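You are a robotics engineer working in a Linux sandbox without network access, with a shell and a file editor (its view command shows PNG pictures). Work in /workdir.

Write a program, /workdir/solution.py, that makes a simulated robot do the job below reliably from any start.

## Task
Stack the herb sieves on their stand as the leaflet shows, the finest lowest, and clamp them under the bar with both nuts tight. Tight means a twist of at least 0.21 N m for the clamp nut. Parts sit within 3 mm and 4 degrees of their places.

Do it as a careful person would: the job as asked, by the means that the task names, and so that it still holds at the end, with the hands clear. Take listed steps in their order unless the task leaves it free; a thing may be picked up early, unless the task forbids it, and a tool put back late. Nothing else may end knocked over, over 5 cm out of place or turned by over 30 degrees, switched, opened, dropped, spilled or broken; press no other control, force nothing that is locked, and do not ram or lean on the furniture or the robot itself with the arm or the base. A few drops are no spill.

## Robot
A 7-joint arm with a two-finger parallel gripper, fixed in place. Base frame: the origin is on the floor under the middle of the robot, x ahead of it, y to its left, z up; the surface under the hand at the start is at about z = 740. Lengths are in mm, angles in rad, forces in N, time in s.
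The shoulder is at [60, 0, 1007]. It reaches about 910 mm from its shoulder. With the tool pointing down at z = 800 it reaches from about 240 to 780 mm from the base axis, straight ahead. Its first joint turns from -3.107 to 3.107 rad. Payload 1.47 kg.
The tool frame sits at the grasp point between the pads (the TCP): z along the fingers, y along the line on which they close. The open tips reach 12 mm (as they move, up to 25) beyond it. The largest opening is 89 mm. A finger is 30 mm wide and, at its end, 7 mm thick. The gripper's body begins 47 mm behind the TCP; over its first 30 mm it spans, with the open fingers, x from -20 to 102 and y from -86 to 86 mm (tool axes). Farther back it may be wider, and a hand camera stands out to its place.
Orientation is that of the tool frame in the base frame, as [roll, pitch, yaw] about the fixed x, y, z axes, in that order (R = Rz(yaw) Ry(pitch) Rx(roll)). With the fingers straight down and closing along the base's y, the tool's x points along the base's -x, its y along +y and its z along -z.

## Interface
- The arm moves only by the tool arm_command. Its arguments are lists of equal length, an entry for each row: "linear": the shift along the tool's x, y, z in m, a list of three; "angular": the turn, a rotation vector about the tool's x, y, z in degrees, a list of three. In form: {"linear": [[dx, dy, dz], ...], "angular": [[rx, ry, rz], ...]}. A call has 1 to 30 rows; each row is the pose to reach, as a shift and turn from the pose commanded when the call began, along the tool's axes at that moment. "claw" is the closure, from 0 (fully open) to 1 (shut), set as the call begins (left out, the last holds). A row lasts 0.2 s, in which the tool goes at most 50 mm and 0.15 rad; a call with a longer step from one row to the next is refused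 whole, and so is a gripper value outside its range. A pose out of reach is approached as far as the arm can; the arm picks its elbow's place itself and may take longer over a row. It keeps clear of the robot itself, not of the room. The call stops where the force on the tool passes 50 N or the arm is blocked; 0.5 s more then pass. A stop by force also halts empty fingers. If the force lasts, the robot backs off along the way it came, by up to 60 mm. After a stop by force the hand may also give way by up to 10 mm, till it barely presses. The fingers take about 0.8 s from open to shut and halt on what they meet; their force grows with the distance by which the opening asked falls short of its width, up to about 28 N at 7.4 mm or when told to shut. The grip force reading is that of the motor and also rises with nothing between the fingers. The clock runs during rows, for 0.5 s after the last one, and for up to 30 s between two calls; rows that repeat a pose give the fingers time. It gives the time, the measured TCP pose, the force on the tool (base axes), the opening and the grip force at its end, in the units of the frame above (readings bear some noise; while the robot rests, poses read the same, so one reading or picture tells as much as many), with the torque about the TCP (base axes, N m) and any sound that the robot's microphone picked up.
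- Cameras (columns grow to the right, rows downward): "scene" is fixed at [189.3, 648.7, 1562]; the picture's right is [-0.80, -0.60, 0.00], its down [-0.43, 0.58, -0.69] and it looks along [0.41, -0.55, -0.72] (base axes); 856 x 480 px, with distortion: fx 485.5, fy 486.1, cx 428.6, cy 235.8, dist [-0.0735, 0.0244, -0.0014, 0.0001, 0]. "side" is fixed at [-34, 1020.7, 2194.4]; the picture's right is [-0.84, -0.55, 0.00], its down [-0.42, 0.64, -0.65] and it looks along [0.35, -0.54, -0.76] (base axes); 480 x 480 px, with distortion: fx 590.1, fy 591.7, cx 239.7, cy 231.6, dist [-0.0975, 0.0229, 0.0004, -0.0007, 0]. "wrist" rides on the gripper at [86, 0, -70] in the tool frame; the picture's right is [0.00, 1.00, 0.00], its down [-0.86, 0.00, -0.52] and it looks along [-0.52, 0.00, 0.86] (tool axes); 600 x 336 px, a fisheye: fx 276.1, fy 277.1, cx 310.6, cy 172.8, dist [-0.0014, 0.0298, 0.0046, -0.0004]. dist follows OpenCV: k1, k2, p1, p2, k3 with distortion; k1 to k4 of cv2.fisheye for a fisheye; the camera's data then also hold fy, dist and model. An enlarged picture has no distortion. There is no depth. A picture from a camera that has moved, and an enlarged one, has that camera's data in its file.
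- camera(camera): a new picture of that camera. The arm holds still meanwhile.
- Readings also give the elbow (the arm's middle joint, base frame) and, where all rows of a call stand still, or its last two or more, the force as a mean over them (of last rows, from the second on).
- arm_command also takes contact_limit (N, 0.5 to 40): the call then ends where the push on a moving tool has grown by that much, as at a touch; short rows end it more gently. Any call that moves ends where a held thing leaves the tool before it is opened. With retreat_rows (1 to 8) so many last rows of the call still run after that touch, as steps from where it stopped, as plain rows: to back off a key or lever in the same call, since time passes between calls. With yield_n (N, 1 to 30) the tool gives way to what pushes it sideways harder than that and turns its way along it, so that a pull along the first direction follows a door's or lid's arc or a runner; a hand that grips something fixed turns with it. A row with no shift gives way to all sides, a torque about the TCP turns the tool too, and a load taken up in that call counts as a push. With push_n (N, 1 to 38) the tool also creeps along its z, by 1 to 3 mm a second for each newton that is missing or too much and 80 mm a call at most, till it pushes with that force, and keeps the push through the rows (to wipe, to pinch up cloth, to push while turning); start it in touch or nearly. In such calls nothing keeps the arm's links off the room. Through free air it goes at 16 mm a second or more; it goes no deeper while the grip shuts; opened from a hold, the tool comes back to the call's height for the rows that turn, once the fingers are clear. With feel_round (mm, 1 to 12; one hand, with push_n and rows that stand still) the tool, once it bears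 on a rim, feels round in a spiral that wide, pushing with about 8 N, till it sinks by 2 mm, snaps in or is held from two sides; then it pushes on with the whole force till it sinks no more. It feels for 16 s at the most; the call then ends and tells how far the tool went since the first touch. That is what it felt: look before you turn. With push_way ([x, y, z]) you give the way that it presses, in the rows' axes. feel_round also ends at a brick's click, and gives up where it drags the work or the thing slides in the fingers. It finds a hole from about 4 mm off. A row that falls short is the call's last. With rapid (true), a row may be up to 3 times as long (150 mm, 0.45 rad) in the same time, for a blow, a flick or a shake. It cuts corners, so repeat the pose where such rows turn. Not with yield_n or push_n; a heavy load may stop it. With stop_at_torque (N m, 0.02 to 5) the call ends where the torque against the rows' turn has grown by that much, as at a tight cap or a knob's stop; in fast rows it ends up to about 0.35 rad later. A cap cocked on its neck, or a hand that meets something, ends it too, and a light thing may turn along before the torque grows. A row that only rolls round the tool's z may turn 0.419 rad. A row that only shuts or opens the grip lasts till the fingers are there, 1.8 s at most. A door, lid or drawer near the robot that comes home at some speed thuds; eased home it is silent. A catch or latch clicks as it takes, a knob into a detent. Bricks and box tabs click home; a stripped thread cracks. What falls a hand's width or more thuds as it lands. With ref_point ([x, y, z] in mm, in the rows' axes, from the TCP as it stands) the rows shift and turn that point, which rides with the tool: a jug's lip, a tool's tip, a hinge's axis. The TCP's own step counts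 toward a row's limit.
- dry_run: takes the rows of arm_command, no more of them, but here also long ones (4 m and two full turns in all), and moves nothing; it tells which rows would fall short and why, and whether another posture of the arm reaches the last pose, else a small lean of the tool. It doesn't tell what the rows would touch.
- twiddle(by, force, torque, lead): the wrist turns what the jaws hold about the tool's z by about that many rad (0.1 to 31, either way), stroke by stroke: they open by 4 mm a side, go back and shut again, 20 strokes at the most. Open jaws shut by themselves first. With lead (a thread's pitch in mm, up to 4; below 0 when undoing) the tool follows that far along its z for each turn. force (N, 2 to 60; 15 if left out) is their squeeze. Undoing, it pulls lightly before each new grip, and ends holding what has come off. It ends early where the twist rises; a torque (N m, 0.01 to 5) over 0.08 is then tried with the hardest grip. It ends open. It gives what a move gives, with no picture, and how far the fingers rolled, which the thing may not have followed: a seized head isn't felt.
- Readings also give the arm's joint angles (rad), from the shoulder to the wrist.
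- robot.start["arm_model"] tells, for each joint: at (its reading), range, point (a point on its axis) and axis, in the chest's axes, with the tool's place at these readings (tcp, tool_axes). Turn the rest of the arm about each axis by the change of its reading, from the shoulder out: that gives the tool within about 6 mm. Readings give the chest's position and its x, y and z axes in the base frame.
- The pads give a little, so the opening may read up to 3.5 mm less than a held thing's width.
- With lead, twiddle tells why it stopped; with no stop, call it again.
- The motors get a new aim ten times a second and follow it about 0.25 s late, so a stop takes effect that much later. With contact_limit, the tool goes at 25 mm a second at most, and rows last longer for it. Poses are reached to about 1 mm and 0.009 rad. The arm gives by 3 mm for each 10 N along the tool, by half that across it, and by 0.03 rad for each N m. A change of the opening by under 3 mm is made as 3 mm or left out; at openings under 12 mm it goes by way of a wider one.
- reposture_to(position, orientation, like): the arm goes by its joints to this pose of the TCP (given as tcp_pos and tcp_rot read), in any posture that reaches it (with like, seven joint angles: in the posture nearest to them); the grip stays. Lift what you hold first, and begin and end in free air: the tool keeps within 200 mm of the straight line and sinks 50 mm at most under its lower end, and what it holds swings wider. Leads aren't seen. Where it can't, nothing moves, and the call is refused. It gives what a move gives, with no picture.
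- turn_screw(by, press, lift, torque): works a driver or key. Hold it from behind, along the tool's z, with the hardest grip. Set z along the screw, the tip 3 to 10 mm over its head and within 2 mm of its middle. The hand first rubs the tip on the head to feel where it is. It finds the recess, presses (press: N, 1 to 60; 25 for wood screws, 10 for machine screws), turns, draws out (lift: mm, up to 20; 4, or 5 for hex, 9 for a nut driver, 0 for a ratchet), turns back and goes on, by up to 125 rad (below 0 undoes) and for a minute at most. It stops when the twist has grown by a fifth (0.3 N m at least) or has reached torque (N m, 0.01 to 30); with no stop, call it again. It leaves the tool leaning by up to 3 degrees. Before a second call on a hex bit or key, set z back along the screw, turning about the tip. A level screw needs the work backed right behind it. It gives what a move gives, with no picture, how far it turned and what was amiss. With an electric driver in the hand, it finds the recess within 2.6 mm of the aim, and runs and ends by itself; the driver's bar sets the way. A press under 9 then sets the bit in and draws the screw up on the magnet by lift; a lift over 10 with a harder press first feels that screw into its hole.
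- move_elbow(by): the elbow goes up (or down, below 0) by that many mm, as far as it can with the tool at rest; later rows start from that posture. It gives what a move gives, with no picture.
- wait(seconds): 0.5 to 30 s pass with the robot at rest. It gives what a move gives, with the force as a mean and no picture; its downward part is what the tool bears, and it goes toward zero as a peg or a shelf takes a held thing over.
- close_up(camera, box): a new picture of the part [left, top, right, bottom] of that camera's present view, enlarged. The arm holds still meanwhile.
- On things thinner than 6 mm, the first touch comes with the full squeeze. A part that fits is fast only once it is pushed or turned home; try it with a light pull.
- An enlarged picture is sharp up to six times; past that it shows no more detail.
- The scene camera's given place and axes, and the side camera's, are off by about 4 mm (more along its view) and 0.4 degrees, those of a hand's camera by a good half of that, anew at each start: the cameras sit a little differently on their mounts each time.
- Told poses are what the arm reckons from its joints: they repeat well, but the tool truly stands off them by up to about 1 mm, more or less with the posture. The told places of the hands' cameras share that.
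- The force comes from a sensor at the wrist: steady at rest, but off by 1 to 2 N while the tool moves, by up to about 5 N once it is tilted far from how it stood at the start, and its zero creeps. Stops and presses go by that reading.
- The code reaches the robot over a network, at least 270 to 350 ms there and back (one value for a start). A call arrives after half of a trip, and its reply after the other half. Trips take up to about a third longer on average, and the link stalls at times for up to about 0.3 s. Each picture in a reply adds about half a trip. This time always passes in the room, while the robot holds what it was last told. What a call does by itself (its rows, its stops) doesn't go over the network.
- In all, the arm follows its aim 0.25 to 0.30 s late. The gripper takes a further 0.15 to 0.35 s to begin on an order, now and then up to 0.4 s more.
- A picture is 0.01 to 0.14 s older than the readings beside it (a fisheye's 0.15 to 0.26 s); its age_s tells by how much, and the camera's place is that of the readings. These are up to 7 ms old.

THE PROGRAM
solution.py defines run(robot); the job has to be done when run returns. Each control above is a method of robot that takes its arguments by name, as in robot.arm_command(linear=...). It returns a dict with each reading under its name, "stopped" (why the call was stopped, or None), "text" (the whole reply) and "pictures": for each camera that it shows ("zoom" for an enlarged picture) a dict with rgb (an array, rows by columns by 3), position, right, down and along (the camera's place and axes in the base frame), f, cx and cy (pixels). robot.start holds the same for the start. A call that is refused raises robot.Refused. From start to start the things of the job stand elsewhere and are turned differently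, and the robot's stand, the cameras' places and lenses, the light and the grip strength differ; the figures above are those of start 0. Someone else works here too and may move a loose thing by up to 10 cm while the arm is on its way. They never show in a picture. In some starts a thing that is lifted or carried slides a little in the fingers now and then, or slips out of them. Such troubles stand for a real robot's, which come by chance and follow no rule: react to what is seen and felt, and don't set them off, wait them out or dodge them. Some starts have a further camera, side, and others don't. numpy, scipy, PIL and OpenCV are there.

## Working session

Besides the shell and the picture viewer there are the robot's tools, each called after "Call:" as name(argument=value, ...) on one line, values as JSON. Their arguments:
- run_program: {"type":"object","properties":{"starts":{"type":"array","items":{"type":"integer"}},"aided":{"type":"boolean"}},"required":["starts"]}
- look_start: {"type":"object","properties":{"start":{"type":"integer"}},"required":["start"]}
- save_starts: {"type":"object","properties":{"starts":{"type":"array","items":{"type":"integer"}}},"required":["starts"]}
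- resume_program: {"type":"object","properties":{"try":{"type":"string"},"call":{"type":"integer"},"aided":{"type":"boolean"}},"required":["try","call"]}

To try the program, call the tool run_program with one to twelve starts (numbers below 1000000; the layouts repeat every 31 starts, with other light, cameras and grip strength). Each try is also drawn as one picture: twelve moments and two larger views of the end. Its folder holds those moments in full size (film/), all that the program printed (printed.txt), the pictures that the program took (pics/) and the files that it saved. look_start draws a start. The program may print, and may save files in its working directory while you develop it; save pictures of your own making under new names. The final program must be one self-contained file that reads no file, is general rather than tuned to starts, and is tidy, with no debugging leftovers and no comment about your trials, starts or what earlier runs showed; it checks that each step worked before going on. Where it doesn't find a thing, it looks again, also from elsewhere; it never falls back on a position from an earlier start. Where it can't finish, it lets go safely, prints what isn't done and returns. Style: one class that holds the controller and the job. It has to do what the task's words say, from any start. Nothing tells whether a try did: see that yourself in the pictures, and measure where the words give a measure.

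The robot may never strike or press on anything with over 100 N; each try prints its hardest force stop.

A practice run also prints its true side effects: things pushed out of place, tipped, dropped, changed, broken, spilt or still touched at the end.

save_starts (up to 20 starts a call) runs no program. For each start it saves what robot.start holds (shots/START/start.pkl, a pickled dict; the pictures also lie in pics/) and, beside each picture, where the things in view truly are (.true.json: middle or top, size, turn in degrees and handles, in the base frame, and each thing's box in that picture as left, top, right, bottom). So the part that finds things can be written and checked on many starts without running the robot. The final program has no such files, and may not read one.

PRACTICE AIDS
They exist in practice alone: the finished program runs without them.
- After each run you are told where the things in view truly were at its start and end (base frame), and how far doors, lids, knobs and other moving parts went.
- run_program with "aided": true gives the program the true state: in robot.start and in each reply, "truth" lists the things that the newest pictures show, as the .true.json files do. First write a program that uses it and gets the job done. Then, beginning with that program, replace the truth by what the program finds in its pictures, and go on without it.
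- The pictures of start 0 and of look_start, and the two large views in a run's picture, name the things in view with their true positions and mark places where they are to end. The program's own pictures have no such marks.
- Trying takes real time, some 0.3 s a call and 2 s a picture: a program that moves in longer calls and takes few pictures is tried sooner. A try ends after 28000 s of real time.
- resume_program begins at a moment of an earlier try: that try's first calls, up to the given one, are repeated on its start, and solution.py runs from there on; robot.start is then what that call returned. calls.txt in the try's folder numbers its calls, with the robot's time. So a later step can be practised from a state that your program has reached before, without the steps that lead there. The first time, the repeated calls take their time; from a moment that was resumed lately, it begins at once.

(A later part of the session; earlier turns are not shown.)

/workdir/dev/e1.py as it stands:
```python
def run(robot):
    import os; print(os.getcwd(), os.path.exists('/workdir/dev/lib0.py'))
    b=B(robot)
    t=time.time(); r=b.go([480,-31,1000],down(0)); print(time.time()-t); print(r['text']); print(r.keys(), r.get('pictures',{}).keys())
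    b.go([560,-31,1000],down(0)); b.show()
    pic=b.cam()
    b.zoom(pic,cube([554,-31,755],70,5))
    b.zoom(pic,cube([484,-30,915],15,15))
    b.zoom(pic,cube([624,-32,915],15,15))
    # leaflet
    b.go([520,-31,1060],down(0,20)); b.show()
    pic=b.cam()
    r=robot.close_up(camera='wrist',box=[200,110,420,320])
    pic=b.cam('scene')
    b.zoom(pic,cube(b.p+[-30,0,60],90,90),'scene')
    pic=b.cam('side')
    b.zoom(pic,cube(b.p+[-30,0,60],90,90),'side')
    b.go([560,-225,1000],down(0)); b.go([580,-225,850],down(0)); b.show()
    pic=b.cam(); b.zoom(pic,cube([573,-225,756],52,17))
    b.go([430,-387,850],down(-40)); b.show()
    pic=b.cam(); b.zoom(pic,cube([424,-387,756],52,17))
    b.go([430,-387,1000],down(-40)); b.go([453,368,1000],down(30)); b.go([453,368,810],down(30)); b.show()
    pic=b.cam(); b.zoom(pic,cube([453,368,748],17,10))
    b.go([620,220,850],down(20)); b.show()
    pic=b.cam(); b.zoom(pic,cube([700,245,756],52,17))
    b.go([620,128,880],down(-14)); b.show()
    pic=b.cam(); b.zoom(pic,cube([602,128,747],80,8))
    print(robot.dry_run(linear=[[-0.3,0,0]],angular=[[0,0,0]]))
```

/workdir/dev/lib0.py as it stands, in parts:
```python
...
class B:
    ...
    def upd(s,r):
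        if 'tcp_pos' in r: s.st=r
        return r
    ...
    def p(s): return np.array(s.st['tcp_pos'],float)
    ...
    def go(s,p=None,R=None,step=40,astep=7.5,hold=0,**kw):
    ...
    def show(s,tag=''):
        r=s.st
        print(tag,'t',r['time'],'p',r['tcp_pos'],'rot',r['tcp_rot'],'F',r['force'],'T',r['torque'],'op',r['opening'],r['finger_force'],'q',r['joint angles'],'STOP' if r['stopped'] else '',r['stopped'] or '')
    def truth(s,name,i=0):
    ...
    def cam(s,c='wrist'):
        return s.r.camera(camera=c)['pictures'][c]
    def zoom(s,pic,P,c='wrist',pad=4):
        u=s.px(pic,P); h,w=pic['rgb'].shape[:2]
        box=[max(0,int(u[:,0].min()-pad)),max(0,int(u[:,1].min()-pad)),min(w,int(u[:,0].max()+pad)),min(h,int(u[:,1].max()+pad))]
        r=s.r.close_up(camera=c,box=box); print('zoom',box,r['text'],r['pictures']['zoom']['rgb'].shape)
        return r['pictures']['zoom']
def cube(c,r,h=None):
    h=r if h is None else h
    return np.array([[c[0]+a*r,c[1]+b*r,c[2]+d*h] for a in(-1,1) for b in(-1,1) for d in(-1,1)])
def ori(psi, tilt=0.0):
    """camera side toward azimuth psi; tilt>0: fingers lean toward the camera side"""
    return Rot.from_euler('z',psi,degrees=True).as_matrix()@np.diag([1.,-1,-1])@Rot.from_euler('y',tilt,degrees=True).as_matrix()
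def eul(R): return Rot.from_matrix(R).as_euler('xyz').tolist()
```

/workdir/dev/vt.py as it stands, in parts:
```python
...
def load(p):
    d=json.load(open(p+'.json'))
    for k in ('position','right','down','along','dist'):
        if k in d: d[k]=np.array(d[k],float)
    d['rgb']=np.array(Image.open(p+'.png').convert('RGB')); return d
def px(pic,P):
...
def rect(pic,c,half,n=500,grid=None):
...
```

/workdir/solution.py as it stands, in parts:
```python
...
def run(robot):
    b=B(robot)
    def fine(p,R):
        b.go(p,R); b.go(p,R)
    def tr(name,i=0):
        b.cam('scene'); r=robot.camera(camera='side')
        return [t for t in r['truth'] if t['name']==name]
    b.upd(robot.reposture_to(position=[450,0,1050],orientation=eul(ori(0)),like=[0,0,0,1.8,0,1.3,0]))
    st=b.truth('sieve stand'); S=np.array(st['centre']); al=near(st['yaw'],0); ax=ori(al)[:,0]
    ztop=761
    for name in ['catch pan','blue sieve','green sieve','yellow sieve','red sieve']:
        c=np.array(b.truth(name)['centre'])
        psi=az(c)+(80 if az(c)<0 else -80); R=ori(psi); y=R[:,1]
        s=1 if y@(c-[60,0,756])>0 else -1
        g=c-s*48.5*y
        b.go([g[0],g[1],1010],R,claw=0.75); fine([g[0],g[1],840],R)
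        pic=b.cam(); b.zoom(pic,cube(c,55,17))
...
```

View /tmp/a.png

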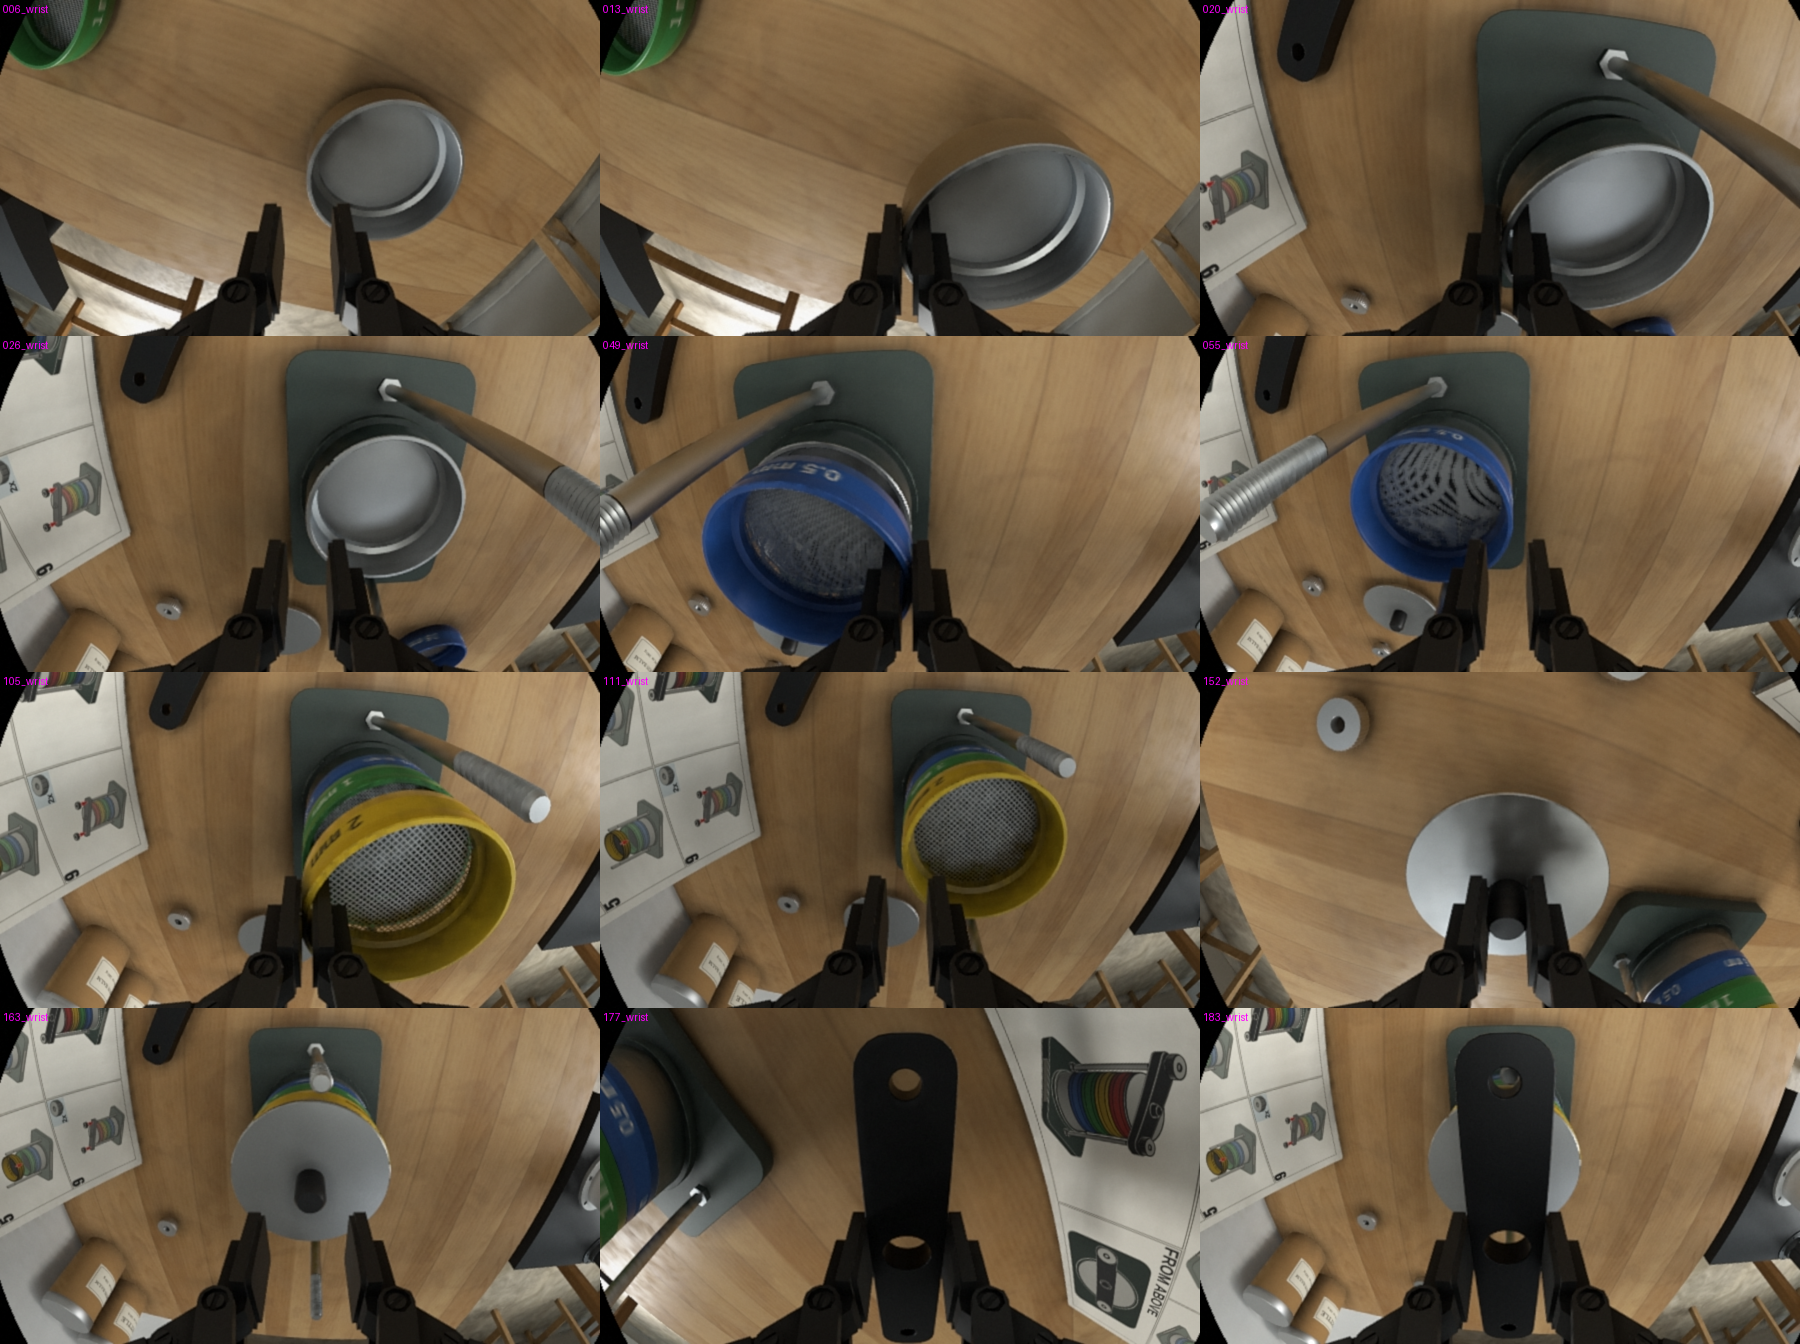

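```bash
cd /workdir; cat > /tmp/t.py <<'EOF'
import sys,pickle; sys.path.insert(0,'/workdir/dev')
from vt import *
ims=[]
for s in range(20):
    d=pickle.load(open(f'shots/{s}/start.pkl','rb')); pic=d['pictures']['scene']
    X,Y=np.meshgrid(np.arange(1100,100,-5.),np.arange(750,-850,-5.),indexing='ij')
    u=px(pic,np.stack([X,Y,740+0*X],-1)).astype(np.float32)
    im=cv2.remap(pic['rgb'],u[...,0],u[...,1],cv2.INTER_LINEAR)
    for x in (800,1000,200): im[(1100-x)//5,::4]=(255,0,255)
    im[::4,150]=(255,0,255)
    cv2.putText(im,str(s),(2,195),0,0.5,(0,255,0))
    ims.append(im)
Image.fromarray(np.vstack([np.hstack(ims[i:i+4]) for i in range(0,20,4)])).save('/tmp/a.png')
EOF
python3 /tmp/t.py
```

```text
(no output)
```

View /tmp/a.png

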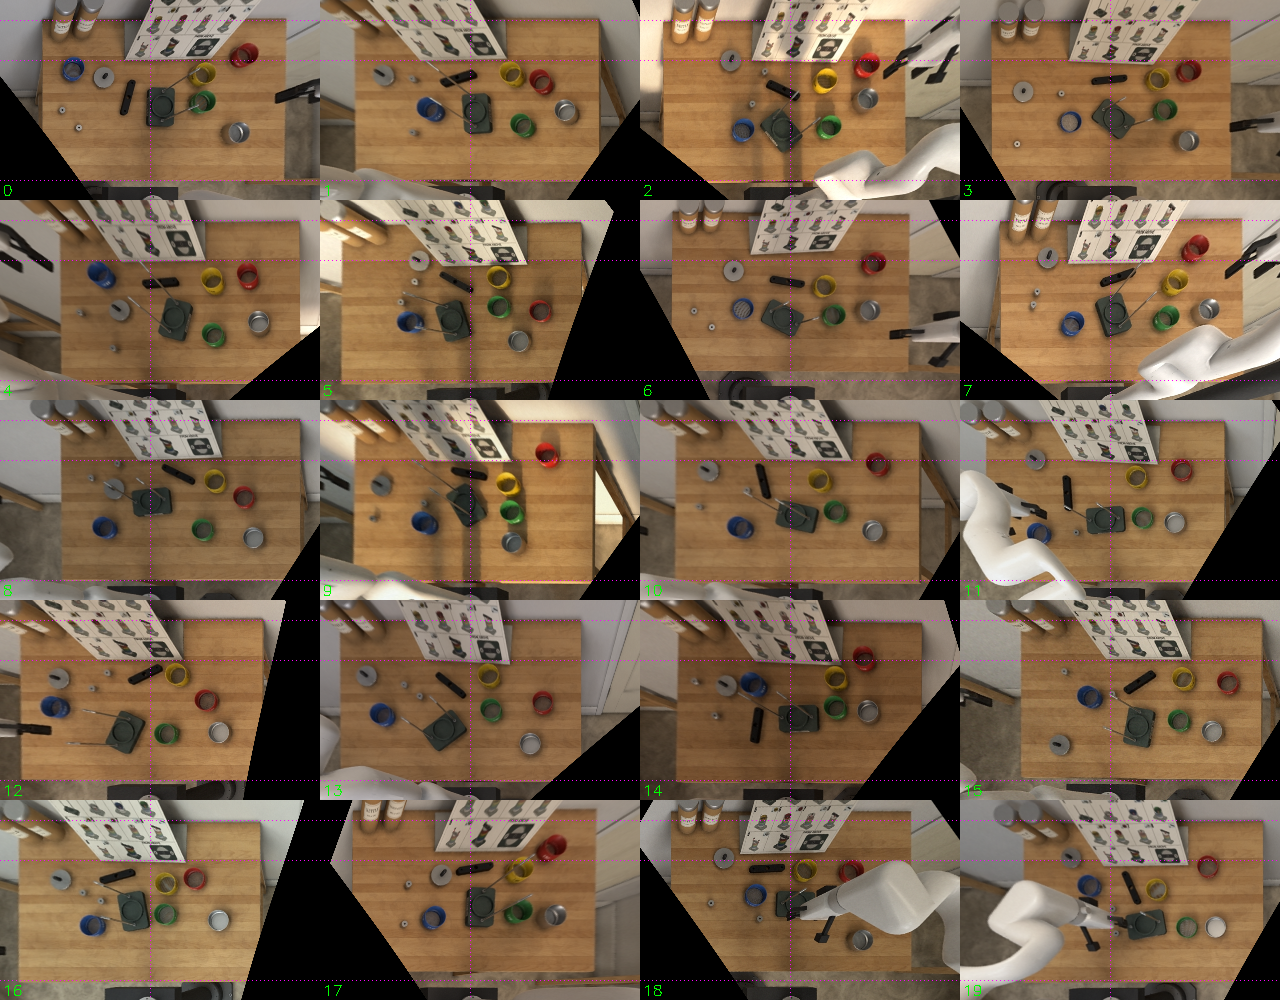

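```bash
cd /workdir; cat > /tmp/t.py <<'EOF'
import sys,pickle; sys.path.insert(0,'/workdir/dev')
from vt import *
A='/workdir/runs/005_start8/pics/'
ims=[rect(load(A+n),[593,-481,773],150,n=200,grid=50) for n in ('000_scene','006_wrist','084_scene','091_wrist','112_scene','119_wrist','126_wrist')]
Image.fromarray(np.hstack(ims)).save('/tmp/a.png')
EOF
python3 /tmp/t.py
cat > dev/e4.py <<'EOF'
def run(robot):
    b=B(robot); D=[]
    def snap(tag):
        r=robot.camera(camera='wrist'); D.append((tag,{k:b.st[k] for k in ('tcp_pos','tcp_rot','joint angles','opening')},r['pictures']['wrist'],r['truth'])); return r['pictures']['wrist']
    b.go(b.p*[1,1,0]+[0,0,1120])
    ys=[330,-50,-430]
    if b.p[1]<0: ys=ys[::-1]
    a=np.arctan2(ys[0],500)
    b.upd(robot.reposture_to(position=[560,ys[0],1115],orientation=eul(ori(0,31)),like=[a,0,0,1.8,0,1.0,a])); b.show()
    for y in ys:
        if y!=ys[0]: b.go([560,y,1115],ori(0,31),step=48); b.show()
        snap('survey')
    st=[t for d in D for t in d[3] if t['name']=='sieve stand'][0]; S=np.array(st['centre']); al=(st['yaw']+90)%180-90
    for k in ([-135,-45,45,135] if ys[0]>0 else [135,45,-45,-135]):
        b.go([S[0],S[1],1000],ori(k),step=48,astep=8.5); b.show()
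        pic=snap('stand')
        z=b.zoom(pic,cube([S[0],S[1],765],75,0)); D.append(('standzoom',D[-1][1],z,D[-1][3]))
    pickle.dump((D,robot.start),open('data.pkl','wb'))
EOF
cat dev/lib0.py dev/e4.py > solution.py
```

```text
(no output)
```

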